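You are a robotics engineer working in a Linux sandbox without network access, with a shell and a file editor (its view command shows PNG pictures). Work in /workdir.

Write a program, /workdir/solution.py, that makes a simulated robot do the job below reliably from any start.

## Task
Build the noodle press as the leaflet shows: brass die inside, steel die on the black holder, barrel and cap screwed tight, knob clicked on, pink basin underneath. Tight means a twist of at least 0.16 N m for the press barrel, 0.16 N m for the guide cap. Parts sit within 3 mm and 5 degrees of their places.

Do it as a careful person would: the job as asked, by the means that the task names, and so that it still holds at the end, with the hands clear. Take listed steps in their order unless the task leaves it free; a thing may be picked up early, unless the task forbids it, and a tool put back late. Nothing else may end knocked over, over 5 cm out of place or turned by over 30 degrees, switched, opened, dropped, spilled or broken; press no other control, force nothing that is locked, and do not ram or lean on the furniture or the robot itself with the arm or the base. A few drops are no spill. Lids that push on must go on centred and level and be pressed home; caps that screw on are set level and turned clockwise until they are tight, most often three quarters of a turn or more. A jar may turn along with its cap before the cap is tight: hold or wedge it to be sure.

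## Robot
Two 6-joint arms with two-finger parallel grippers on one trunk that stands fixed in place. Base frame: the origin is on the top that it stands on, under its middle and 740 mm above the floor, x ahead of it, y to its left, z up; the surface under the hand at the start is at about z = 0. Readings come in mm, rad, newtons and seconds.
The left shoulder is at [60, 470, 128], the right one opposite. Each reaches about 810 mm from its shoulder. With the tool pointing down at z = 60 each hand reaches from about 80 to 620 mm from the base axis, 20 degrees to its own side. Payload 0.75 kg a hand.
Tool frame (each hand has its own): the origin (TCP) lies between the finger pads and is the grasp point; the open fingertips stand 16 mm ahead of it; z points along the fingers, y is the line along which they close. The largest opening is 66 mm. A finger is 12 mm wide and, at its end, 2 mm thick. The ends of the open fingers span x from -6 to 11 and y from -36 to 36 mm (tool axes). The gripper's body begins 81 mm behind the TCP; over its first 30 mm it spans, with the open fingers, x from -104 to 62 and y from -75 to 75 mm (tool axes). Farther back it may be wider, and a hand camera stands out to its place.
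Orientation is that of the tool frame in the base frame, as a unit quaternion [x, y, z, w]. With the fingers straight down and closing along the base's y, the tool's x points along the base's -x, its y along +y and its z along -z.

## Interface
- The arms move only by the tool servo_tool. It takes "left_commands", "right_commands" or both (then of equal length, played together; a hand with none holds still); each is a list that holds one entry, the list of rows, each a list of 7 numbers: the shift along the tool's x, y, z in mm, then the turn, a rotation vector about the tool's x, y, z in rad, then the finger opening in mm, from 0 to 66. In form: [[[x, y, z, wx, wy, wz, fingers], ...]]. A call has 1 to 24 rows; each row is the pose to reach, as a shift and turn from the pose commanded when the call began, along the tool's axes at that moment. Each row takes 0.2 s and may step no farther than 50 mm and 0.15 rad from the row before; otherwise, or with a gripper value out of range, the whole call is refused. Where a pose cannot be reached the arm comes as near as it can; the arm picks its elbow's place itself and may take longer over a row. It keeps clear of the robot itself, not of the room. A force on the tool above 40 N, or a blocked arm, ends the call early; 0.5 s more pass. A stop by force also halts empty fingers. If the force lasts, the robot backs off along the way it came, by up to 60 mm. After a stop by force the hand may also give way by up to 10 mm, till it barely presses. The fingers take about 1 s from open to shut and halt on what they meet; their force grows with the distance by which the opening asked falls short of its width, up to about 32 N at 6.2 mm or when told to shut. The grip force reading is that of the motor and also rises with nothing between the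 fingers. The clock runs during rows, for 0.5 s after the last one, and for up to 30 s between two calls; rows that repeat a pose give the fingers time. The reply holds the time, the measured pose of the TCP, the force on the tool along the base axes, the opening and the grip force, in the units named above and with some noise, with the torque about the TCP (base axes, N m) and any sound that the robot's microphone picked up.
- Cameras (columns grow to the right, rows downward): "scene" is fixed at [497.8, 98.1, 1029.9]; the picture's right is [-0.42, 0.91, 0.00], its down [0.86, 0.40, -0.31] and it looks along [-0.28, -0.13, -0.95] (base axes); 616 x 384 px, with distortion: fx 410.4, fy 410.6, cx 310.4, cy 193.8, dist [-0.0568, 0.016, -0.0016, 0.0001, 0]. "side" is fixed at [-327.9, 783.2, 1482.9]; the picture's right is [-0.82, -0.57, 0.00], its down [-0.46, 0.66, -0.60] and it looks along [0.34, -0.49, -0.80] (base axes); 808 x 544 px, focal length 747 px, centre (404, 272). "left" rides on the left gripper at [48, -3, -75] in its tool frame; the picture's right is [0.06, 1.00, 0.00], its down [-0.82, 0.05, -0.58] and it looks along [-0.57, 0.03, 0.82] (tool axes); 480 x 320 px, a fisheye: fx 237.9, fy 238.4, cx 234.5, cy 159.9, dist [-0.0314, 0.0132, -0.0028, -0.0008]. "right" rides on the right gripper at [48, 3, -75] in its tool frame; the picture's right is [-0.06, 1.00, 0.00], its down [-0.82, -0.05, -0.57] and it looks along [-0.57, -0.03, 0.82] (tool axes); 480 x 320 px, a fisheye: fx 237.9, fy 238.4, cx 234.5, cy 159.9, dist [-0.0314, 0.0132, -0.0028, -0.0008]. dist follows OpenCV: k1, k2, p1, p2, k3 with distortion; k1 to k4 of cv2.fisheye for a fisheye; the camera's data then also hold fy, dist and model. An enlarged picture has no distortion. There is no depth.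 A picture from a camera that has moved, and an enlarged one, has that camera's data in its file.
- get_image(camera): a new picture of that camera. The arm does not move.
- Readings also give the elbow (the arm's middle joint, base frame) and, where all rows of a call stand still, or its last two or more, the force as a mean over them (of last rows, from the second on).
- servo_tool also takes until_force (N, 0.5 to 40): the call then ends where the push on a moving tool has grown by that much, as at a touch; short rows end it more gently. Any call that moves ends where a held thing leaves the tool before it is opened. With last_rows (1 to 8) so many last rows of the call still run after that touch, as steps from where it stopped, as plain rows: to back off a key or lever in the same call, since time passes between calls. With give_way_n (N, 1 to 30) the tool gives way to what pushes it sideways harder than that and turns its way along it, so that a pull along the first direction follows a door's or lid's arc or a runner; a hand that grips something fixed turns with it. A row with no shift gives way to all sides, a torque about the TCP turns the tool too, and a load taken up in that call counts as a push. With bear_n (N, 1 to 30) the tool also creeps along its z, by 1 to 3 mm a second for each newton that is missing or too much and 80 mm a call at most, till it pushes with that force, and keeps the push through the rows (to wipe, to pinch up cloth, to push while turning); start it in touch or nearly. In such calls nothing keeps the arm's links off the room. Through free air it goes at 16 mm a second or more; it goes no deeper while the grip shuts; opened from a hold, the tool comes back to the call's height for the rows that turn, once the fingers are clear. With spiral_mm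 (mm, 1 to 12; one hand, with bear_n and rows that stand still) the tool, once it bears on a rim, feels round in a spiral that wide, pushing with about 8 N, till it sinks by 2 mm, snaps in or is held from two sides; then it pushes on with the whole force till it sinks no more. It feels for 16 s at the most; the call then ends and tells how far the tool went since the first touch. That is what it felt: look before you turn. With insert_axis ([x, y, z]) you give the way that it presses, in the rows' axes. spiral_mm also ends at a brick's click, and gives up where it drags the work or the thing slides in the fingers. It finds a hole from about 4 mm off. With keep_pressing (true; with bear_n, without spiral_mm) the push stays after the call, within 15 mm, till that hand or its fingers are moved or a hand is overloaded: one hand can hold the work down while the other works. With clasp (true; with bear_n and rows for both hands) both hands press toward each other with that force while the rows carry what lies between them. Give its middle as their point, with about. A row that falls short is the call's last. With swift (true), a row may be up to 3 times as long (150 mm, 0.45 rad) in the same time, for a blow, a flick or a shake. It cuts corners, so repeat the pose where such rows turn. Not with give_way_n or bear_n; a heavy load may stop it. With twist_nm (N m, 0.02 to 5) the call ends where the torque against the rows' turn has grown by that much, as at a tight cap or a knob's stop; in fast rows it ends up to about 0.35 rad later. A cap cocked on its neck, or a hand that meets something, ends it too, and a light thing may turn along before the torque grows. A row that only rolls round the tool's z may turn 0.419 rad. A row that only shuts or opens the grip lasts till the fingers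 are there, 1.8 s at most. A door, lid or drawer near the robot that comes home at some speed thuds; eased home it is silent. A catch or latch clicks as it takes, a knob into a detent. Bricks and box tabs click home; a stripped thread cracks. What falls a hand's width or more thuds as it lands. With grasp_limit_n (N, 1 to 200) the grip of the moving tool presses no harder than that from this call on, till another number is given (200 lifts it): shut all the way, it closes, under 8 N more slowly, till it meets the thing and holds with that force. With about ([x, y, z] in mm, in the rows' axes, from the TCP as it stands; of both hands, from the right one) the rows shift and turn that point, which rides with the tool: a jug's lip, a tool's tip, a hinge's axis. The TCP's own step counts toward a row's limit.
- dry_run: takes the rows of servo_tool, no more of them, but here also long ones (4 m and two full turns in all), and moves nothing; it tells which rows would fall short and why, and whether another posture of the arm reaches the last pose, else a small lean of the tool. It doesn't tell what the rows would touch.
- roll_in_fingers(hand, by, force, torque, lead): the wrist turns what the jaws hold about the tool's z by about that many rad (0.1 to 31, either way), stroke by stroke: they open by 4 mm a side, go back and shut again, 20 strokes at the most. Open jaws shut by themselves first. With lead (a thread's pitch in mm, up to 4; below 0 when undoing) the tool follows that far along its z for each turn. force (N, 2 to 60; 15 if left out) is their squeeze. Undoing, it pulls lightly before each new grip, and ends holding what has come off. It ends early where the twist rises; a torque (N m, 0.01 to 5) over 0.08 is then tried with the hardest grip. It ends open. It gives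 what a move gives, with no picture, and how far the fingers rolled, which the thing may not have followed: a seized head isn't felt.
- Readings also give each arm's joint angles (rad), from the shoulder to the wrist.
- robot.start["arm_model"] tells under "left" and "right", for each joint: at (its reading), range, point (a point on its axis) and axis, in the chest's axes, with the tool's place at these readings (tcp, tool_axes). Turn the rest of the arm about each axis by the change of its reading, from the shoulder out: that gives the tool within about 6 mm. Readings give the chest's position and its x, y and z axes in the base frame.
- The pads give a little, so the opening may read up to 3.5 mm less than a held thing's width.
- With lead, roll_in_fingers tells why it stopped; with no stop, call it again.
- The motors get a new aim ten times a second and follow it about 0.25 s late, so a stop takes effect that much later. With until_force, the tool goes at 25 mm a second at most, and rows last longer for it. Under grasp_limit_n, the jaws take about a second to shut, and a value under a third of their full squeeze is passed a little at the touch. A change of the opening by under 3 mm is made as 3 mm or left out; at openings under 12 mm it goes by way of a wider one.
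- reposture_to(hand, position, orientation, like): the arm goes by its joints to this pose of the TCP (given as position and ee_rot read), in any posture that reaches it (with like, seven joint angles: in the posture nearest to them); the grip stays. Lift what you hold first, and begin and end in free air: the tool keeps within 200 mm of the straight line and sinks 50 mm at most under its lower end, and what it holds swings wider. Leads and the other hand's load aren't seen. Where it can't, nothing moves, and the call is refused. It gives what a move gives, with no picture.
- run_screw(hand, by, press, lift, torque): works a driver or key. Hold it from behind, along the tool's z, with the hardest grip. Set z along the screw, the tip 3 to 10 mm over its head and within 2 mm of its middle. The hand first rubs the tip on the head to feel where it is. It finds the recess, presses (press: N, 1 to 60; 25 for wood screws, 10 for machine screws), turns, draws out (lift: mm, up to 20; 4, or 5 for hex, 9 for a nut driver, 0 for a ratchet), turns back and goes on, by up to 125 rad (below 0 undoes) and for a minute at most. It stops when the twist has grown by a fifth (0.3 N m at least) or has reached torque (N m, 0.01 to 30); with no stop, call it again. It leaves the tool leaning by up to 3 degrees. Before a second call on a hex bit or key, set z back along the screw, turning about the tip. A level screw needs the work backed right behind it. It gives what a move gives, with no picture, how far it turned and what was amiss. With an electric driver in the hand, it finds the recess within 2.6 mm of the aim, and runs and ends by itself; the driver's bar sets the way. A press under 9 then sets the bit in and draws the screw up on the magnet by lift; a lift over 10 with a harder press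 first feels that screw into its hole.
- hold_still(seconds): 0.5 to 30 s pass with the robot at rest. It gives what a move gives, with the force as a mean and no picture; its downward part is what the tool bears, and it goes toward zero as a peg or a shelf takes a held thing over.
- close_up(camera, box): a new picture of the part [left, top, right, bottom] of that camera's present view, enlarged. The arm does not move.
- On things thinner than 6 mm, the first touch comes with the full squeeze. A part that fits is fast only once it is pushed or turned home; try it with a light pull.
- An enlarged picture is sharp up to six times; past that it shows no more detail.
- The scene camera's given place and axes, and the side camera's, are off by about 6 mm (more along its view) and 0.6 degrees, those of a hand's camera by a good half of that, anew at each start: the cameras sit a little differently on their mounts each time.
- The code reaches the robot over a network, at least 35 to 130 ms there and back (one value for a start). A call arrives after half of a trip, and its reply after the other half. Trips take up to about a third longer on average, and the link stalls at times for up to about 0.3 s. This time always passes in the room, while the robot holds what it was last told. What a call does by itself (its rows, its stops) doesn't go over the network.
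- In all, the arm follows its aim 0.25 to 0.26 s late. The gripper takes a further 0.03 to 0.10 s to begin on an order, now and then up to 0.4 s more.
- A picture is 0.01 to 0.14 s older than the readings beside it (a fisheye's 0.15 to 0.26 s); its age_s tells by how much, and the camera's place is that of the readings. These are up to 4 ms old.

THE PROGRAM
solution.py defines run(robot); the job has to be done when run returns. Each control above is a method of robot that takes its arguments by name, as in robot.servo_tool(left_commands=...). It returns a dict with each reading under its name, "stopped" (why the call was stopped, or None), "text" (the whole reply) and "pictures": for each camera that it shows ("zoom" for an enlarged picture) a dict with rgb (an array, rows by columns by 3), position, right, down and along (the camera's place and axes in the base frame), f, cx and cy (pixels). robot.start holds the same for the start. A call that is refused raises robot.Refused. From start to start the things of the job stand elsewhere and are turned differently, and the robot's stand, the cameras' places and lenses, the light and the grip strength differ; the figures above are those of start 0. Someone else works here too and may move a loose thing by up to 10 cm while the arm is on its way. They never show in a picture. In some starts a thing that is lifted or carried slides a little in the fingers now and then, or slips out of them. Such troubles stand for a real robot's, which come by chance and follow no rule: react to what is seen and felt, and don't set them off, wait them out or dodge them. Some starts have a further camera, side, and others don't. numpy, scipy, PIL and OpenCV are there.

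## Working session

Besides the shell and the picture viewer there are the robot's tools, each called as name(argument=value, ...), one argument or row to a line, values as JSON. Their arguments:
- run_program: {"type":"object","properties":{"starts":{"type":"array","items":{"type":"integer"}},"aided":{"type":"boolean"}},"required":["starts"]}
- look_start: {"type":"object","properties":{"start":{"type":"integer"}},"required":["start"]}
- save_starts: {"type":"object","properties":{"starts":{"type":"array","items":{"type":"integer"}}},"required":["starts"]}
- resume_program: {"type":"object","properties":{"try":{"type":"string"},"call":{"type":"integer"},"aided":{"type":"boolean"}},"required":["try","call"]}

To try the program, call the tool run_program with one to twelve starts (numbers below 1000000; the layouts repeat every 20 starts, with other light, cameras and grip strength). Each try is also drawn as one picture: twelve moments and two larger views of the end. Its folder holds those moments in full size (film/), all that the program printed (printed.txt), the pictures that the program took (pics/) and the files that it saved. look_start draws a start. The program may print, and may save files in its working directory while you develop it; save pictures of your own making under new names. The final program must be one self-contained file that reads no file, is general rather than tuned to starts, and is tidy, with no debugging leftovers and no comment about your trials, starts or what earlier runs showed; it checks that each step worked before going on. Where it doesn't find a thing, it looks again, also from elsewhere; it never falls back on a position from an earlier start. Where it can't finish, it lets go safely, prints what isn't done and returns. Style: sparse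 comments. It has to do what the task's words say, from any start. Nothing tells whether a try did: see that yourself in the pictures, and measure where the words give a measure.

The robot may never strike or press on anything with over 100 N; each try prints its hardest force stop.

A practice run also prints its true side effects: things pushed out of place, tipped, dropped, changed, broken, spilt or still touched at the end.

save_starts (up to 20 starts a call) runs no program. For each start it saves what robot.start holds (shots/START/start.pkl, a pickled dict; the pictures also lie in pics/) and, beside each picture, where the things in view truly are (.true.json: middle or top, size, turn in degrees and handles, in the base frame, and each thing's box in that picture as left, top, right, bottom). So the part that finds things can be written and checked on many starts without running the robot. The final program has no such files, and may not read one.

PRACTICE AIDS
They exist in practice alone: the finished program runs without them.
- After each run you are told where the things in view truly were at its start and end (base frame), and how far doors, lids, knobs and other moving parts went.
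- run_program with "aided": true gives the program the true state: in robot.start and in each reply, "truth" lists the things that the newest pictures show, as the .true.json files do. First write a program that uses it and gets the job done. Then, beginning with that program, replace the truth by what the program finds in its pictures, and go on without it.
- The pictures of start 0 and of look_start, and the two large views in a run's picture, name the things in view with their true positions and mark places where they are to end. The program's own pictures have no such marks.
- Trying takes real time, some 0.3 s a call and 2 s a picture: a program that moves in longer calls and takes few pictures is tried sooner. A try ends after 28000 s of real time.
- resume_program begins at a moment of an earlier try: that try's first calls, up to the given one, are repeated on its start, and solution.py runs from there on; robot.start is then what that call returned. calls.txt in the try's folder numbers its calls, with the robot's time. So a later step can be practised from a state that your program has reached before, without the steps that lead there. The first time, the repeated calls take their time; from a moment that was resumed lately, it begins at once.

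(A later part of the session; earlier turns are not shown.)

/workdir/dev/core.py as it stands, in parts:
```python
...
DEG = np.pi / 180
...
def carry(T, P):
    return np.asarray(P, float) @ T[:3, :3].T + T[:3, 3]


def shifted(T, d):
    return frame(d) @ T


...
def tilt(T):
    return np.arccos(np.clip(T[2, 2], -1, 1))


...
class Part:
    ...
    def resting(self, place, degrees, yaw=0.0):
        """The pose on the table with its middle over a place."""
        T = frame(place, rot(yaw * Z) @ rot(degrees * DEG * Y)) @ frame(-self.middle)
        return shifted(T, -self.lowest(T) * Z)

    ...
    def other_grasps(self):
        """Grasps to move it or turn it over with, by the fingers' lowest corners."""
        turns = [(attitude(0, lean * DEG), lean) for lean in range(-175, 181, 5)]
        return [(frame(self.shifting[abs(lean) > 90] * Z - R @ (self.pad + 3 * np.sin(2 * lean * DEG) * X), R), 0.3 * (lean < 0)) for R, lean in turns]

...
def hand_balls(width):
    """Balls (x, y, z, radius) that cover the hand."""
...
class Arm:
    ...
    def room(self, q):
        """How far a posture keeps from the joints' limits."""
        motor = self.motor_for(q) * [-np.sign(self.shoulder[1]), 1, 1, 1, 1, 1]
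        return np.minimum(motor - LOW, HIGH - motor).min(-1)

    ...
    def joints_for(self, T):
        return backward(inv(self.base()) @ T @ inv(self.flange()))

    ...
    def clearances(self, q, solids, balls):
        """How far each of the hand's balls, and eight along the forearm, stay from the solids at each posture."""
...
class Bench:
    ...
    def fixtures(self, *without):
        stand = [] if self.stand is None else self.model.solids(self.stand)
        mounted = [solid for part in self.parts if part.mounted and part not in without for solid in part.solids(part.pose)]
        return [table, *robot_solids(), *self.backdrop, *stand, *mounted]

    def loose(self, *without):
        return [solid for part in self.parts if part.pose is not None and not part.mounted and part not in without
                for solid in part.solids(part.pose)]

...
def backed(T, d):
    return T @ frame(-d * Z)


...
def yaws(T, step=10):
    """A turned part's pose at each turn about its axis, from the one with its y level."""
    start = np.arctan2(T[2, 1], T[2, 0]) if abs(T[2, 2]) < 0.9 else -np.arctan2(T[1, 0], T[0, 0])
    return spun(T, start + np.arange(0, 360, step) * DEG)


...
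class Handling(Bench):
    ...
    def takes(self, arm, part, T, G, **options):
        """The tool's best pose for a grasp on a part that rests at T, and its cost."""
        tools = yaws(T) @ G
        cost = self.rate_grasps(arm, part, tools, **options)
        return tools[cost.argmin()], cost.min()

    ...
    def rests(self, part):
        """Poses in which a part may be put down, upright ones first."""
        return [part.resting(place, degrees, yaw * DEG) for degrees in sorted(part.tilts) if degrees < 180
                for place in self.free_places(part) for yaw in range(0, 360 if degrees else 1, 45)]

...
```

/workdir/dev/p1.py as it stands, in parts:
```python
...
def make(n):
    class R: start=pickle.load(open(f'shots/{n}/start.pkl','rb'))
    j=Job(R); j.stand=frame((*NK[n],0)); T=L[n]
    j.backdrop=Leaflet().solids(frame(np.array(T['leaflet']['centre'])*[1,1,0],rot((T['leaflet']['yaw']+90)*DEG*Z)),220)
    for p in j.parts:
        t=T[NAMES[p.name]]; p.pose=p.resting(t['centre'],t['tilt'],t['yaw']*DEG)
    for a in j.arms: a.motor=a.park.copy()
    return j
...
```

```bash
cd /workdir && cat > /tmp/t.py <<'E'
import sys; sys.path.insert(0,'/workdir/dev')
from p3 import *
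j=make(7); a=j.arms[0]; a.errors[0]=-1.5*DEG; p=j.parts[5]
H=[(j.takes(a,p,p.pose,G)[1],G) for G,_ in p.other_grasps()]; H=[G for c,G in H if np.isfinite(c)]; print(len(H))
for T in j.rests(p)[:7]:
    tools=yaws(T)@H[0]; st=[tools, backed(tools, 30), backed(tools, 60), backed(tools, 85), shifted(tools, 50 * Z)]
    q=np.stack([a.joints_for(t) for t in st],1); print(T[:3,3],j.takes(a,p,T,H[0])[1],(a.room(q).min(1)>0).sum(), a.clearances(q[a.room(q).min(1)>0],[table],hand_balls(66)).min(initial=99))
p=j.parts[2]; p.pose=p.resting(np.array([258,-176,0]),90,140*DEG); print(carry(p.pose,p.middle))
for G,_ in p.other_grasps()[::3]:
    tools=yaws(p.pose)@G; q=a.joints_for(tools); ok=a.room(q)>0
    print(round(np.sign(-G[2,0])*(180-tilt(G)/DEG)),ok.sum(),*(round(a.clearances(q[ok],s,hand_balls(66)).min(1).max(initial=-99),1) for s in ([table],j.fixtures(p),j.loose(p))),round(j.takes(a,p,p.pose,G)[1],1),end=' | ')
E
python /tmp/t.py
```

```text
1
[ 160. -240.    0.] inf 13 3.4613912835464475
[260. 380.   0.] inf 0 99.0
[ 360. -360.    0.] 1.7367768858339454 28 3.461391283546476
[320. 380.   0.] inf 0 99.0
[ 149.5 -240.    29. ] 0.11242355522248597 18 -132.9691565741351
[ 152.58 -247.42   29.  ] 0.037296308158115486 14 -82.71586842040216
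[ 160.  -250.5   29. ] 1.029830812963248 6 -18.47313293809639
[ 258. -176.   21.]
-175 34 -49.1 -49.1 -9.2 inf | -160 34 -48.4 -48.4 11.5 inf | -145 25 -17.0 -17.0 13.0 inf | -130 21 13.2 13.2 16.8 1.1 | -115 18 15.0 15.0 23.8 0.2 | -100 15 16.9 16.9 26.0 0.2 | -85 16 17.5 17.5 28.1 0.3 | -70 10 15.5 15.5 29.1 1.1 | -55 6 7.6 7.6 29.8 inf | -40 2 -19.4 -32.5 25.6 inf | -25 0 -99.0 -99.0 -99.0 inf | -10 0 -99.0 -99.0 -99.0 inf | 5 0 -99.0 -99.0 -99.0 inf | 20 0 -99.0 -99.0 -99.0 inf | 35 0 -99.0 -99.0 -99.0 inf | 50 4 -3.4 -8.9 29.8 inf | 65 8 15.0 15.0 29.3 1.4 | 80 12 16.9 16.9 28.3 0.6 | 95 9 17.5 17.5 26.2 0.2 | 110 17 15.5 15.5 25.1 0.2 | 125 19 13.5 13.5 23.0 0.6 | 140 22 12.2 12.2 19.7 1.3 | 155 30 -2.9 -3.2 16.5 inf | 170 34 -27.2 -27.2 12.2 inf | 
```

```bash
cd /workdir && wc -l src/*.py dev/hooks.py
```

```text
  134 src/a_geom.py
  303 src/b_view.py
   85 src/c_models.py
  201 src/c_parts.py
  385 src/d_arm.py
  262 src/e_bench.py
  486 src/f_job.py
   48 dev/hooks.py
 1904 total
```

```bash
cd /workdir && cat src/f_job.py | sed -n 1,420p
```

```text
# ---------------------------------------------------------------- handling

def backed(T, d):
    return T @ frame(-d * Z)


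def spun(T, angles):
    """A pose at each of some turns about its own z."""
    return T @ np.array([frame(R=rot(a * Z)) for a in angles])


def yaws(T, step=10):
    """A turned part's pose at each turn about its axis, from the one with its y level."""
    start = np.arctan2(T[2, 1], T[2, 0]) if abs(T[2, 2]) < 0.9 else -np.arctan2(T[1, 0], T[0, 0])
    return spun(T, start + np.arange(0, 360, step) * DEG)


def overhead(part, T, tool):
    """How far the tool has to back off for its fingertips to be clear of a part."""
    top = carry(T, part.balls()[:, :3])[:, 2].max()
    return np.clip((top + 10 - carry(tool, 16 * Z)[2]) / max(-tool[2, 2], 0.1), 20, 55)


class Handling(Bench):
    """Taking parts up and putting them down."""

    def rate(self, arm, part, stages, width, spare=1.0, without=()):
        """The cost of each choice of tool poses, one for each stage, that the arm passes in turn."""
        q = np.stack([arm.joints_for(tools) for tools in stages], 1)
        room = arm.room(q).min(1) - 9 * (np.ptp(q, axis=1).max(1) > 1.2)
        cost = 4 * np.maximum(0, 0.3 - room) + 0.15 * np.abs(q[:, 0, 3]) + 0.1 * np.abs(q[:, 0, 5])
        cost[(room < 0.04 * spare - 0.04) | (backed(stages[0], 100)[:, 2, 3] < 45)] = np.inf
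        ok = np.isfinite(cost)
        if ok.any():
            balls = hand_balls(width)
            fixed, loose = (arm.clearances(q[ok], solids, balls).min(1) for solids in (self.fixtures(part), self.loose(part, *without)))
            tips = np.r_[np.clip(balls[:, 2] + 40, 0, 50) / 3, np.zeros(8)]
            crowding = 0.1 * np.maximum(0, 20 - np.minimum(fixed + tips, loose).min(1))
            cost[ok] += np.where(np.minimum(fixed, loose - 1.5).min(1) > 2.5 * spare, crowding, np.inf)
        return cost

    def rate_grasps(self, arm, part, tools, **options):
        stages = [tools, backed(tools, 30), backed(tools, 60), backed(tools, 85), shifted(tools, 50 * Z)]
        return self.rate(arm, part, stages, part.opening, **options)

    def takes(self, arm, part, T, G, **options):
        """The tool's best pose for a grasp on a part that rests at T, and its cost."""
        tools = yaws(T) @ G
        cost = self.rate_grasps(arm, part, tools, **options)
        return tools[cost.argmin()], cost.min()

    def lose(self, part, T):
        part.pose, part.last, part.mounted = None, carry(T, part.middle), False
        raise Trouble(f"the {part.name} is not where it should be")

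    def review(self, arm, view, part):
        """Looks whether the loose things round a part are where they were."""
        for other in self.parts:
            if other is not part and other.pose is not None and not other.mounted and gap(other.pose, part.pose)[0] < 170:
                exposed = other.exposed(view, other.pose, self.screens(view, other))
                if exposed > 0.6:
                    seen = self.measure(arm, other, view, other.pose, [15, 15, 2, 0.02, 0.02, 0.15], 20)
                    if seen.share > 0.55:
                        other.pose = self.grounded(other, other.rested(seen.pose))
                    elif exposed > 0.95 and seen.share < 0.35:
                        self.lose(other, other.pose)

    def pick(self, arm, part, G):
        tool, T = self.takes(arm, part, part.pose, G)[0], part.pose
        over = overhead(part, T, tool)
        self.park(self.other(arm))
        arm.opening = part.opening
        arm.go(arm.joints_for(backed(tool, over + 35)), self.solids(arm))
        for reach in (16, 6, 4):
            view = arm.look()
            seen = self.measure(arm, part, view, T, [reach, reach, 4, 0.02, 0.02, 0.15], reach)
            if seen.share < 0.5:
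                self.lose(part, T)
            T = min(yaws(part.rested(seen.pose), 2), key=lambda U: gap(U @ G, tool)[1])
            part.pose, tool = self.grounded(part, T), T @ G
            if reach == 16:
                self.review(arm, view, part)
                if np.isinf(self.rate_grasps(arm, part, (part.pose @ inv(T) @ tool)[None], spare=0)[0]):
                    raise Trouble(f"the way to the {part.name} is too tight")
                arm.move(backed(tool, over))
            elif reach == 6:
                arm.move(tool)
        arm.settle(tool, part.pad, 1.5, 1.5, 5)
        holding = inv(arm.pose) @ T
        arm.grip(0)
        note("gripped", arm.width, arm.reply[arm.side + "_finger_force"], carry(holding, part.hold * Z) - carry(inv(G), part.hold * Z))
        if not part.fills(arm.width):
            arm.grip(part.opening)
            self.lose(part, T)
        holding[1, 3] -= (holding @ G)[1, 3]
        arm.held, arm.holding, part.pose, part.mounted = part, holding, None, False
        arm.move(shifted(arm.pose, self.headroom(arm) * Z))
        self.check_hold(arm, arm.look())

    def headroom(self, arm):
        """How far the held part can be lifted straight up."""
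        P = carry(arm.pose @ arm.holding, arm.held.balls(48)[:, :3])
        lifts = np.arange(0, 51, 5)
        room = distance(self.model.solids(self.stand)[:4], P + lifts[:, None, None] * Z).min(1)
        blocked = lifts[room < min(room[0] - 1, 3)]
        return blocked[0] - 15 if len(blocked) and blocked[0] > 15 else 3 if len(blocked) else 50

    def check_hold(self, arm, view):
        """Measures how the part sits in the fingers; it may have slid down in them."""
        part, T, axes = arm.held, view.tool @ arm.holding, view.tool[:3, :3]
        fits = [self.measure(arm, part, view, T, [3, 2, 3, 0.03, 0.08, 0.03], 4, axes)]
        for drop in (0, 15, 30):
            if best_fit(fits).share < 0.66 and drop < part.height / 2:
                fits.append(self.measure(arm, part, view, shifted(T, -drop * Z), [10, 2, 10, 0.05, 0.3, 0.05], 12, axes))
        if best_fit(fits).share < 0.5:
            raise Trouble(f"the {part.name} is not seen in the fingers")
        arm.holding = inv(view.tool) @ best_fit(fits).pose

    def release(self, arm):
        part = arm.held
        arm.follow([arm.joints])
        part.pose, arm.held = arm.pose @ arm.holding, None
        arm.grip(min(66, part.across + 14))
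        arm.move(backed(arm.pose, 30))

    def free_places(self, part):
        """A few places with room all round: on either side, and within reach of both arms."""
        P = table_grid((100, 460), (-380, 381), 10, 20).reshape(-1, 3)
        room = distance([*self.fixtures(part)[1:], *self.loose(part), self.model.keep_free(self.stand)], P) - part.size
        places = []
        for wish in ((240, -260), (240, 260), (130, 0), (330, -300), (330, 300), (160, -200), (160, 200)):
            score = np.minimum(room, 60) - 0.15 * np.linalg.norm(P[:, :2] - wish, axis=1) - 999 * (room < 20)
            if score.max() > -500 and all(np.linalg.norm(P[score.argmax()] - place) > 50 for place in places):
                places.append(P[score.argmax()])
        return places

    def rests(self, part):
        """Poses in which a part may be put down, upright ones first."""
        return [part.resting(place, degrees, yaw * DEG) for degrees in sorted(part.tilts) if degrees < 180
                for place in self.free_places(part) for yaw in range(0, 360 if degrees else 1, 45)]

    def put_down(self, arm, rests):
        part = arm.held
        for T in rests:
            tool, cost = self.takes(arm, part, T, inv(arm.holding), spare=0)
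            if np.isfinite(cost):
                break
        else:
            raise Trouble(f"no place to put the {part.name} down")
        self.park(self.other(arm))
        arm.go(arm.joints_for(shifted(tool, 50 * Z)), self.solids(arm))
        arm.move(shifted(tool, 8 * Z))
        arm.move(shifted(tool, -4 * Z), 4)
        self.release(arm)
        part.pose = self.grounded(part, part.pose)


# ---------------------------------------------------------------- the job

class Job(Handling):

    def mounts(self, arm, part, G, **options):
        """The tool's best pose at a part's seat, the way to it, and its cost."""
        tools, choices = yaws(self.stand @ frame(part.seat)) @ G, [(None, None, np.inf)]
        for way in part.ways_in():
            steps = np.vstack([np.linspace(a, b, 3)[:2] for a, b in zip(way, way[1:])])
            if distance(self.loose(part), carry(self.stand, part.seat + part.balls()[:, :3] + steps[:, None])).min() > 8:
                cost = self.rate(arm, part, [tools, backed(tools, 25), *(shifted(tools, step) for step in steps)], part.across + 12, **options)
                choices.append((tools[cost.argmin()], way, cost.min()))
        return min(choices, key=lambda choice: choice[2])

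    def holds(self, part):
        """The arms and grasps with which a part can be set on its seat, the best first."""
        rated = [(dislike + self.mounts(arm, part, G)[2], arm, G) for G, dislike in part.grasps() for arm in self.arms]
        return sorted((hold for hold in rated if np.isfinite(hold[0])), key=lambda hold: hold[0])

    def best_hold(self, part, T, holds, **options):
        least, best = np.inf, None
        for cost, arm, G in holds:
            if cost < least:
                cost += self.takes(arm, part, T, G, **options)[1]
                if cost < least:
                    least, best = cost, (arm, G)
        return best

    def shift(self, part, rests):
        """Moves a part to the first of some resting poses that one grasp can bring it to."""
        rated = [(dislike + self.takes(arm, part, part.pose, G)[1], arm, G) for G, dislike in part.other_grasps() for arm in self.arms]
        holds = sorted((hold for hold in rated if np.isfinite(hold[0])), key=lambda hold: hold[0])
        for T in rests if holds else ():
            hold = self.best_hold(part, T, holds)
            if hold:
                note("SHIFT", part.name, hold[0].side, T[:3, 3], tilt(T) / DEG)
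                self.pick(hold[0], part, hold[1])
                self.put_down(hold[0], [T, *self.rests(part)])
                return True
        return False

    def fetch(self, part):
        """Takes a part up in a way that can set it on; moves it or its neighbours first if need be."""
        for _ in range(5):
            holds = self.holds(part)
            hold = self.best_hold(part, part.pose, holds)
            if hold:
                note("PLAN", part.name, hold[0].side, 180 - tilt(hold[1]) / DEG, len(holds))
                self.pick(hold[0], part, hold[1])
                return hold[0]
            handy = (T for T in self.rests(part) if self.best_hold(part, T, holds[:12]))
            righter = (T for T in self.rests(part) if tilt(T) < tilt(part.pose) - 0.5)
            if self.shift(part, chain(handy, righter)):
                continue
            crowded = part.pose if holds else self.stand @ frame(part.seat)
            others = [other for other in self.parts if other is not part and not other.mounted and gap(other.pose, crowded)[0] < 220]
            if not any(self.shift(other, [T for T in self.rests(other) if gap(T, crowded)[0] > 230])
                       for other in sorted(others, key=lambda other: gap(other.pose, crowded)[0])):
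                break
        raise Trouble(f"no way to bring the {part.name} to its place")

    # --- setting on

    def upright(self, arm, foot):
        """The tool's pose, with the least turn, that holds the part upright with its foot at a place."""
        T = arm.pose @ arm.holding
        return frame(foot, rot(swing(T[:3, 2], Z)) @ T[:3, :3]) @ inv(arm.holding)

    def align(self, arm, foot):
        """Brings the held part's foot to a place, till a picture shows it there."""
        for _ in range(4):
            self.check_hold(arm, self.sight(arm))
            note("off", arm.foot - foot, tilt(arm.pose @ arm.holding) / DEG)
            if np.hypot(*(arm.foot - foot)[:2]) < 1.1 and abs(arm.foot[2] - foot[2]) < 3.5 and tilt(arm.pose @ arm.holding) < 1.8 * DEG:
                break
            arm.settle(self.upright(arm, foot), arm.holding[:3, 3], 0.9, 3)

    def lower(self, arm, foot):
        """Lowers the held part in short steps, and feels for the way where it is caught."""
        while arm.foot[2] > foot[2] + 4:
            start = arm.foot[2]
            arm.settle(self.upright(arm, np.r_[foot[:2], max(foot[2], start - 16)]), arm.holding[:3, 3], 1.8, 4, 2)
            if arm.foot[2] > start - 1:
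                if arm.foot[2] < foot[2] + 7:
                    return
                arm.bear(6, 3, spiral_mm=4)
                note("FELT", start, arm.foot)
                if arm.foot[2] > start - 3:
                    raise Trouble(f"the {arm.held.name} is caught on its way down")

    def pass_gate(self, arm, seat, gate):
        """Lines the part up over a tight place and lowers it through; where it is caught, it tries anew."""
        part = arm.held
        goal, through = (gate - 12, gate - 5) if gate > 20 else (-4, part.slack)
        for aside in (0, 0, 1.5, -1.5, 3, -3):
            place = seat + aside * unit(np.cross(arm.pose[:3, 1], Z))
            self.align(arm, place + (gate + 5) * Z)
            arm.move(self.upright(arm, place + goal * Z), 5)
            for feel in (False, True)[:1 if isinstance(part, Plunger) else 2]:
                if feel:
                    arm.bear(3, 5, spiral_mm=4)
                self.check_hold(arm, self.sight(arm))
                note("GATE", gate, feel, arm.foot - seat, tilt(arm.pose @ arm.holding) / DEG, arm.reply[arm.side + "_wrist_force"])
                if arm.foot[2] < seat[2] + through:
                    return
        raise Trouble(f"the {part.name} is caught on its way down")

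    def over_seat(self, arm):
        return np.hypot(*(arm.foot - carry(self.stand, arm.held.seat))[:2]) < 20

    def mount(self, arm, part):
        seat = carry(self.stand, part.seat)
        if not self.over_seat(arm):
            tool, way, cost = self.mounts(arm, part, inv(arm.holding), spare=0)
            if np.isinf(cost):
                raise Trouble(f"no way to set the {part.name} on")
            arm.go(arm.joints_for(shifted(tool, way[0])), self.solids(arm))
            self.check_hold(arm, self.sight(arm))
            for step in way[1:-1]:
                arm.move(self.upright(arm, seat + step))
        for gate in part.gates:
            if arm.foot[2] > seat[2] + gate - 12:
                self.lower(arm, seat + (gate + 5) * Z)
                self.pass_gate(arm, seat, gate)
        if arm.foot[2] > seat[2] + part.slack:
            self.lower(arm, seat + 12 * Z)
            arm.move(self.upright(arm, seat - 3 * Z), 5)
        if isinstance(part, Basin):
            self.align(arm, seat)

    # --- fastening

    def plan_strokes(self, part):
        """The arm, the grasp and the turns about the neck (first, last, and where the hand comes in) for long strokes with little lean."""
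        choices, angles, seat = [], -np.arange(0, 720, 10) * DEG, self.stand @ frame(part.seat)
        for arm in self.arms:
            for lean in range(-40, 41, 5):
                G = part.grasp(lean, part.turning)
                tools = spun(seat, angles[:36]) @ G
                good = np.tile(np.isfinite(self.rate(arm, part, [tools, shifted(tools, -6 * Z)], 66, spare=2)), 2)
                entry = np.tile(np.isfinite(self.rate(arm, part, [tools, backed(tools, overhead(part, seat, tools[0]))], 66)), 2)
                q = np.tile(arm.joints_for(tools), (2, 1))
                for first in np.flatnonzero(good[:36]):
                    last = first
                    while last < first + 24 and good[last + 1] and np.abs(q[last + 1] - q[last]).max() < 0.5:
                        last += 1
                    if last > first + 3 and entry[first:last - 2].any():
                        cost = 12 / (last - first) + abs(lean) / 30 - 0.1 * arm.room(q[first:last + 1]).min()
                        choices.append((cost, arm, G, *angles[[first, last, first + entry[first:].argmax()]]))
        if not choices:
            raise Trouble(f"no way to turn the {part.name}")
        return min(choices, key=lambda choice: choice[0])[1:]

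    def straddle(self, arm, part, tool):
        """Brings the open fingers down round a part on the press."""
        above = backed(tool, overhead(part, part.pose, tool))
        self.park(self.other(arm))
        arm.opening = 66
        arm.go(arm.joints_for(above), self.solids(arm))
        for _ in range(3):
            self.sight(arm)
            arm.settle(above, part.pad, 1.2, 4, 5)
            arm.move(tool, 8)
            self.sight(arm)
            note("straddle", (arm.pose - tool)[:3, 3], arm.reply[arm.side + "_wrist_force"])
            if gap(arm.pose, tool)[0] < 6:
                return
            arm.move(above)
        raise Trouble(f"the fingers don't get round the {part.name}")

    def screw(self, part):
        arm, G, first, last, entry = self.plan_strokes(part)
        note("strokes", arm.side, 180 - tilt(G) / DEG, first / DEG, last / DEG, entry / DEG)
        middle = (first + last) / 2

        def tool(angle, sink=0.0):
            depth = min(part.turns * PITCH + sink, part.seat[2] - part.tight)
            return self.stand @ frame(part.seat - depth * Z, rot(angle * Z)) @ G

        def arc(a, b, lead=0.0):
            angles = np.linspace(a, b, int(abs(b - a) / 0.12) + 2)[1:]
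            return arm.joints_for(np.array([tool(angle, lead * (a - angle) / (2 * np.pi)) for angle in angles]))

        def reached():
            return middle + wrap(rotvec(inv(self.stand) @ arm.pose @ inv(G))[2] - middle)

        self.straddle(arm, part, tool(entry))
        start, tight = entry, False
        while not tight and part.turns < 5:
            arm.settle(tool(start), part.pad, 1.3, 2.5, 4)
            arm.grip(0)
            if not part.fills(arm.width):
                arm.grip(66)
                self.lose(part, part.pose)
            stopped = arm.follow(arc(start, last, PITCH), rest=False, twist_nm=0.3)
            note("stroke", part.turns, arm.width, reached() / DEG, arm.twist, arm.reply[arm.side + "_wrist_force"], stopped)
            tight = bool(stopped) and self.tighten(arm, carry(arm.aim, inv(G)[:3, 3]))
            part.turns += (start - reached()) / (2 * np.pi)
            if not tight:
                arm.follow([arm.joints])
            arm.grip(66)
            start = entry if tight else first
            arm.follow(arc(reached(), start))
            self.sight(arm)
            note("back", (arm.pose - tool(start))[:3, 3])
        arm.move(backed(arm.pose, overhead(part, part.pose, arm.pose) - 6))
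        seen = self.measure(arm, part, self.sight(arm), self.stand @ frame(part.tight * Z), [1.5, 1.5, 4, 0.03, 0.03, 0.01], 6)
        note("screwed", tight, part.turns, seen.pose[2, 3] - part.tight, tilt(seen.pose) / DEG)
        part.pose = seen.pose
        if not tight or seen.pose[2, 3] > part.tight + 3.2:
            part.mounted, part.turns = seen.pose[2, 3] < part.tight + 3.2, 0
            raise Trouble(f"the {part.name} doesn't screw down")
        part.pose, part.fast = self.stand @ frame(part.tight * Z), True
        self.model.fixed.append(part)

    def tighten(self, arm, axis):
        """Turns on in small steps till the twist is well over that asked for, with the wrist's friction."""
        for _ in range(10):
            arm.send([turned(arm.aim, -0.045 * Z, axis)] * 2)
            note("tighten", arm.twist)
            if arm.twist > 0.45:
                return True
        return False

    def press(self, arm, forces):
        """Pushes down till the knob is heard to snap on, or the hand slides."""
        start = arm.pose[2, 3]
        for force in forces:
            if not arm.heard_snap and arm.pose[2, 3] > start - 8:
                arm.bear(force, 10)
                note("press", force, arm.pose[2, 3] - start, arm.reply[arm.side + "_wrist_force"])
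        return arm.heard_snap

    def push_home(self, part):
        """Presses the knob on with the tips of the shut fingers."""
        grasps = [(abs(lean) / 20, arm, part.grasp(lean, part.height + 13)) for lean in range(-40, 41, 5) for arm in self.arms]
        hold = self.best_hold(part, part.pose, sorted(grasps, key=lambda hold: hold[0]))
        if not hold:
            raise Trouble(f"no way to press the {part.name}")
        arm, tool = hold[0], self.takes(hold[0], part, part.pose, hold[1])[0]
        tool = shifted(tool, (part.pose[:3, 3] - carry(tool, TIP)) * [1, 1, 0])
        self.park(self.other(arm))
        arm.opening, arm.heard_snap = 0, False
        arm.go(arm.joints_for(shifted(tool, 25 * Z)), self.solids(arm))
        self.sight(arm)
        arm.settle(tool, TIP, 1.5, 2.5, 4)
        arm.bear(5, 8)
        part.fast = self.press(arm, (18, 23, 28))
        arm.move(shifted(tool, 15 * Z))
        arm.grip(66)
        part.fast = part.fast or self.inspect(part, arm) and part.pose[2, 3] < part.seat[2] + 0.7
        if not part.fast:
            raise Trouble(f"the {part.name} doesn't click on")

    # --- the whole

    def fit_part(self, part):
        if not part.mounted:
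            arm = self.fetch(part)
            arm.heard_snap = False
            self.mount(arm, part)
```

```bash
cd /workdir && sed -n 420,490p src/f_job.py && cat src/e_bench.py
```

```text
            self.mount(arm, part)
            if isinstance(part, Knob):
                part.mounted = part.fast = self.press(arm, (15, 18, 21))
            self.release(arm)
            if not part.done and not self.inspect(part, arm):
                raise Trouble(f"the {part.name} doesn't sit right")
        if not part.fast:
            self.screw(part) if part.tight else self.push_home(part)

    def withdraw(self, arm):
        """Takes the held part off the press again, by the way it came."""
        part = arm.held
        with suppress(Trouble):
            self.check_hold(arm, arm.look())
        if not self.over_seat(arm):
            return arm.follow(arm.paced([arm.joints, arm.raised(arm.joints, 10)]))
        places = [carry(self.stand, part.seat + np.array(way[-2::-1])) for way in part.ways_in()]
        ways = [arm.joints_for(np.array([shifted(arm.pose, P - arm.foot) for P in way])) for way in places]
        way = max(ways, key=lambda way: min(arm.clearance(way[-1], self.solids(arm)), 100 * arm.room(way).min()))
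        for q in way:
            arm.move(arm.pose_at(q))

    def let_go(self):
        """Puts down what is held and draws the hands back."""
        for arm in self.arms:
            if arm.held:
                self.withdraw(arm)
                self.put_down(arm, self.rests(arm.held))
            elif arm.clearance(arm.joints, self.solids(arm)) < 20:
                arm.retreat(self.solids(arm))

    def complete(self, part):
        for attempt in range(8):
            try:
                if attempt:
                    self.let_go()
                if self.missing():
                    self.find(*(arm.look() for arm in self.arms if not arm.parked))
                return self.fit_part(part)
            except Trouble as trouble:
                note("TROUBLE", trouble); truth(NAMES[part.name]); print(len(DEV["robot"].log), trouble)
                reason = trouble
        raise reason

    def build(self):
        self.survey()
        self.find()
        for part in self.parts:
            self.complete(part)
            note("DONE", part.name); truth(NAMES[part.name])
        for part in self.parts[:2]:
            if not self.inspect(part):
                self.complete(part)


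def run(robot):
    job = Job(robot)
    try:
        job.build()
    except (Trouble, robot.Refused) as trouble:
        print("Stopped:", trouble)
        with suppress(Trouble, robot.Refused):
            job.let_go()
    with suppress(Trouble, robot.Refused):
        job.park()
    undone = [part.name for part in job.parts if not part.done]
    print("Not done: " + ", ".join(undone) if undone else "The press is built.")


# ---------------------------------------------------------------- the bench

def red_rings(view):
    P = table_grid((40, 560), (-260, 260), 84, 2)
    x, y = np.mgrid[-46:47:2, -46:47:2]
    r = np.hypot(x, y)
    band = (r > 24) & (r < 36)
    kernel = (1.0 * band - (r < 20) - ((r > 39) & (r < 45) & (x < 20))) / band.sum()
    return [P[i] for i in peaks(cv2.filter2D(colour_share(view, P, "red"), -1, kernel), 0.25, 20, 3)]


def best_fit(fits):
    return max(fits, key=lambda seen: seen.share, default=Fit(ORIGIN, 0.0, None))


class Bench:
    """What stands where, and how that is found out."""

    def __init__(self, robot):
        self.arms = Arm(robot, "right"), Arm(robot, "left")
        self.cameras = [FixedCamera(robot, name) for name in ("scene", "side") if name in robot.start["pictures"]]
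        self.parts = Basin(), SteelDie(), BrassDie(), Barrel(), Plunger(), Cap(), Knob()
        self.model, self.stand = Stand(), None
        self.backdrop = Leaflet().solids(frame(400 * X), 2000)

    def other(self, arm):
        return self.arms[arm is self.arms[0]]

    def missing(self):
        return [part for part in self.parts if part.pose is None and all(arm.held is not part for arm in self.arms)]

    def fixtures(self, *without):
        stand = [] if self.stand is None else self.model.solids(self.stand)
        mounted = [solid for part in self.parts if part.mounted and part not in without for solid in part.solids(part.pose)]
        return [table, *robot_solids(), *self.backdrop, *stand, *mounted]

    def loose(self, *without):
        return [solid for part in self.parts if part.pose is not None and not part.mounted and part not in without
                for solid in part.solids(part.pose)]

    def solids(self, arm, *without):
        """All that an arm must keep clear of, with the room that missing parts may take."""
        unsure = [cylinder(ORIGIN, 2000, 0, 130) if part.last is None else cylinder(frame(part.last * [1, 1, 0]), 170, 0, max(part.height, 60))
                  for part in self.missing()]
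        return [*self.fixtures(*without), *self.loose(*without), *unsure, self.other(arm).solid()]

    def screens(self, view, *without):
        """What may hide a part in a view."""
        held = view.camera.held if view.tool is not None else None
        return [*self.fixtures(*without)[1:], *self.loose(*without),
                *(held.solids(view.tool @ view.camera.holding) if held and held not in without else [])]

    def park(self, *arms):
        for arm in arms or self.arms:
            if not arm.parked:
                arm.go(arm.park, self.solids(arm))

    # --- the stand

    def survey(self):
        for arm in self.arms:
            arm.follow(arm.paced([arm.joints, arm.raised(arm.joints, 70), arm.park]))
            arm.find_fingers(arm.look().pic)
        for view in self.overviews([np.array([x, 0, 50]) for x in (300, 200, 400)]):
            seen = self.see_stand(view)
            if seen.share > 0.6:
                break
        else:
            raise Trouble("the stand is not in sight")
        self.stand = frame(seen.pose[:3, 3] * [1, 1, 0])
        self.backdrop = Leaflet().solids(shifted(self.stand, 215 * X), 2000)
        pics = [(arm, pic) for arm in self.arms for pic in self.calibrate(arm)]
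        self.stand = shifted(self.stand, -np.mean([arm.errors[12:15] for arm in self.arms], 0) * [1, 1, 0])
        for arm in self.arms:
            arm.base_doubt = 3
            arm.refit(self.stand)
            note("errors", arm.side, arm.errors[:6] / DEG, arm.errors[12:18])
        note("stand", self.stand[:3, 3])
        for camera in self.cameras:
            seen = self.see_stand(camera.look())
            if seen.share > 0.6:
                camera.correction = self.stand @ inv(seen.pose)
        self.see_leaflet([arm.view(pic) for arm, pic in pics] + [camera.look() for camera in self.cameras])
        for arm in self.arms:
            arm.view(arm.look().pic)

    def see_stand(self, view):
        fits = []
        for place in red_rings(view):
            T = frame(place * [1, 1, 0])
            if view.tool is None:
                zoom = view.camera.zoom(view, carry(T, Stand.middle), 170)
                fits.append(fit([zoom], self.model, T, [10, 10, 6, 0.008, 0.008, 0.02], [10, 6, 4, 2.5]))
            else:
                fits.append(fit([view], self.model, T, [20, 20, 15, 0.06, 0.06, 0.06], [16, 12, 8, 5, 3, 2]))
            note("see stand", fits[-1].share, fits[-1].pose[:3, 3], rotvec(fits[-1].pose) / DEG, show=(zoom if view.tool is None else view, self.model, fits[-1].pose, ()))
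            if fits[-1].share > 0.7:
                break
        return best_fit(fits)

    def calibrate(self, arm):
        """Looks at the stand from postures that differ as much as may be."""
        self.park(self.other(arm))
        done, pics = [], []
        for far in (330, 290, 250, 220, 220, 220, 260, 300, 240):
            postures = arm.viewpoints(carry(self.stand, Stand.middle), far, self.solids(arm), sides=(-0.25, 0, 0.25) if done else (0,))
            postures = postures[np.abs(postures[:, 5]) < 1.6]
            if not len(postures) or len(arm.sightings) >= 6:
                continue
            apart = np.linalg.norm((postures[:, None] - done) * [3, 2, 2, 1.5, 1.5, 0.7], axis=2).min(1) if done else -np.abs(postures[:, 5])
            done.append(postures[apart.argmax()])
            arm.go(done[-1], self.solids(arm))
            view = arm.look()
            if not arm.knows_fingers:
                arm.find_fingers(view.pic)
            seen = self.see_stand(view)
            if seen.share > 0.6:
                arm.calibrate(view, seen, self.stand)
            pics.append(view.pic)
        self.park(arm)
        if len(arm.sightings) < 3:
            raise Trouble(f"the {arm.side} hand's camera doesn't make out the stand")
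        return pics

    def see_leaflet(self, views):
        E = Leaflet().edges(None)
        poses = np.array([self.stand @ frame((x, y, 0), rot(yaw * DEG * Z))
                          for x in range(200, 310, 4) for y in range(-140, 170, 6) for yaw in range(-10, 11, 2)])
        inner, outer = (np.swapaxes(poses[:, :3, :3] @ (E[:, :3] + d * E[:, 6:9]).T, 1, 2) + poses[:, None, :3, 3] for d in (-4, 4))
        score = 0
        for view in views:
            a, b = view.project(inner), view.project(outer)
            score += (np.tanh(contrast(view.sample(a) - view.sample(b), E[:, 9:]) / 0.2) * view.inside(a) * view.inside(b)).mean(1) / len(views)
        note("leaflet", score.max(), poses[score.argmax()][:3, 3], rotvec(poses[score.argmax()])[2] / DEG)
        if score.max() > 0.12:
            self.backdrop = Leaflet().solids(poses[score.argmax()], 220)

    def sight(self, arm):
        """Takes a picture and corrects the arm's pose by the stand in it."""
        views = [arm.look()]
        others = [solid for part in self.parts if part.pose is not None and part not in self.model.fixed for solid in part.solids(part.pose)]
        others += arm.held.solids(views[0].tool @ arm.holding) if arm.held else []
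        if len(visible_edges(views[0], self.model, self.stand, others)) < 150:
            views.append(arm.zoom(views[0], carry(self.stand, NECK), 300))
        seen = fit(views, self.model, self.stand, [4, 4, 4, 0.012, 0.012, 0.012], [6, 4, 2.5, 1.5], others)
        note("sight", seen.share, carry(seen.pose, NECK) - carry(self.stand, NECK), rotvec(seen.pose) / DEG, len(views), show=(views[-1], self.model, seen.pose, others))
        if seen.share > 0.5:
            arm.calibrate(views[0], seen, self.stand)
        return arm.view(views[0].pic)

    # --- the parts

    def lookouts(self, place, far, leans=(-0.25, 0, 0.25)):
        """Brings each empty hand in turn to where its camera has a free view of a place."""
        for arm in sorted(self.arms, key=lambda arm: np.linalg.norm(arm.shoulder - place)):
            postures = [] if arm.held else arm.viewpoints(place, far, self.solids(arm), leans)
            if len(postures):
                screens = [*self.fixtures(), *self.loose()]
                P = place + np.array(circle_of(8, 22))
                P = P[distance(screens, P) > 2]
                covered = [hidden(screens, P, eye, 0).sum() for eye in (arm.pose_at(postures) @ arm.mount)[:, :3, 3]]
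                self.park(self.other(arm))
                arm.opening = 66
                arm.go(postures[(np.abs(postures[:, 3:] - [0, 1.2, 0]).sum(1) + covered).argmin()], self.solids(arm))
                yield arm

    def overviews(self, places):
        """Pictures from the fixed cameras, then from a hand over each place."""
        for camera in self.cameras:
            self.park()
            yield camera.look()
        for place in places:
            for arm in self.lookouts(place, 290):
                yield arm.look()
                break

    def measure(self, arm, part, view, T, spread, reach, axes=np.eye(3)):
        zoom, others = arm.zoom(view, carry(T, part.middle), part.size + reach), self.screens(view, part)
        seen = part.locate(zoom, T, spread, reach, others, axes)
        note("measure", part.name, seen.share, carry(seen.pose, part.middle) - carry(T, part.middle), swing(T[:3, 2], seen.pose[:3, 2]) / DEG, show=(zoom, part, seen.pose, others))
        return seen

    def inspect(self, part, *arms):
        """Looks whether a part sits in its place: from where the given arms are, then from afar."""
        seat, fits = self.stand @ frame(part.seat), []
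        guess, sure = (seat, 0.7) if part.pose is None else (part.pose, 0.55)
        part.last = carry(guess, part.middle)
        for arm in chain(arms, self.lookouts(carry(seat, part.middle), 150 + part.size, (0, 0.25, 0.5))):
            fits.append(self.measure(arm, part, self.sight(arm), guess, [4, 4, 3, 0.04, 0.04, 0.04], 8))
            note("inspect", part.name, carry(inv(seat) @ fits[-1].pose, part.hold * Z) - part.hold * Z, tilt(fits[-1].pose) / DEG)
            if fits[-1].share > sure and part.sits(inv(seat) @ fits[-1].pose):
                part.pose, part.mounted = part.rested(fits[-1].pose), True
                return True
        part.pose, part.mounted = best_fit(fits).pose if best_fit(fits).share > sure else None, False
        return False

    def find(self, *views):
        """Finds the missing parts, in the given views if it can."""
        sweep = [np.array([x, y, 0]) for x, y in ((130, -170), (330, -250), (130, 170), (330, 250), (500, -300), (500, 300), (120, 0),
                                                  (0, -230), (0, 230), (300, -450), (300, 450), (300, 0))]
        for part in self.missing():
            if part.last is not None and np.linalg.norm((part.last - carry(self.stand, part.seat))[:2]) < 40:
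                last, views = part.last, ()
                self.inspect(part)
                part.last = last
        places = [part.last * [1, 1, 0] for part in self.missing() if part.last is not None] + sweep
        for view in chain(views, self.overviews(places)) if self.missing() else ():
            spotted = [(part, self.spot(view, part)) for part in sorted(self.missing(), key=lambda part: -part.height * part.radius)]
            if view.tool is None:
                view.camera.before = view.camera.before or view
            for part, seen in spotted:
                if part.last is not None and seen.share > 0.4:
                    self.examine(part, carry(seen.pose, part.anchor))
            if not self.missing():
                return
        if self.missing():
            raise Trouble("not found: " + ", ".join(part.name for part in self.missing()))

    def spot(self, view, part):
        """The best fit for a part in a view. One that was never seen before is taken on it."""
        others, fits = self.screens(view, part), []
        for place in blobs(view, view.camera.before if part.last is not None else None, part.colour, *part.patch):
            if distance(others, place) > 3 and best_fit(fits).share < 0.7:
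                fits.append(self.recognise(view, part, place))
        if part.last is None and best_fit(fits).share > 0.52:
            part.pose = self.grounded(part, best_fit(fits).pose)
        return best_fit(fits)

    def examine(self, part, place):
        """Looks from near by how a part lies."""
        part.last = place
        for arm in self.lookouts(place, 170 + part.size, (0.25, 0.5)):
            seen = self.recognise(arm.look(), part, place)
            if seen.share > 0.6:
                part.pose = self.grounded(part, seen.pose)
                return

    def recognise(self, view, part, place):
        """The best fit among the ways in which a part may rest near a place."""
        fits, others = [], self.screens(view, part)
        view = view.camera.zoom(view, place, part.size + 30 + np.linalg.norm(part.middle - part.anchor))
        for degrees in part.tilts:
            guesses = [part.resting(place, degrees, yaw) for yaw in np.arange(0, 360 if degrees % 180 else 1, 15) * DEG]
            guesses = [self.grounded(part, shifted(T, (place - carry(T, part.anchor)) * [1, 1, 0])) for T in guesses]
            T, _ = max((slide(view, Outline(part), T, others, 22) for T in guesses), key=lambda result: result[1])
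            sight = carry(T, part.middle) - view.eye
            T = shifted(T, sight * (guesses[0][2, 3] - T[2, 3]) / sight[2])
            spread = [6, 6, 1.5, 0.015, 0.015, 0.15] if view.tool is None else [6, 6, 4, 0.04, 0.04, 0.15]
            T, share, information = part.locate(view, T, spread, 0, others)
            share *= min(1, part.exposed(view, T, others) / 0.85) ** 2 * (distance(others, carry(T, part.balls()[:, :3])).min() > -6)
            fits.append(Fit(T, share - (0.1 if part.last is None else 0.02) * (degrees != part.tilts[0]), information))
            note("recognise", part.name, degrees, share, carry(T, part.middle), show=(view, part, T, others))
            if share > 0.9:
                break
        return best_fit(fits)

    def grounded(self, part, T):
        """The pose, lowered onto the table or the stand's plate if it is near that."""
        floor = 4 * (self.model.solids(self.stand)[0](carry(T, part.middle) * [1, 1, 0] + Z) < 0)
        return shifted(T, (floor - part.lowest(T)) * Z) if abs(part.lowest(T) - floor) < 7 else T
```

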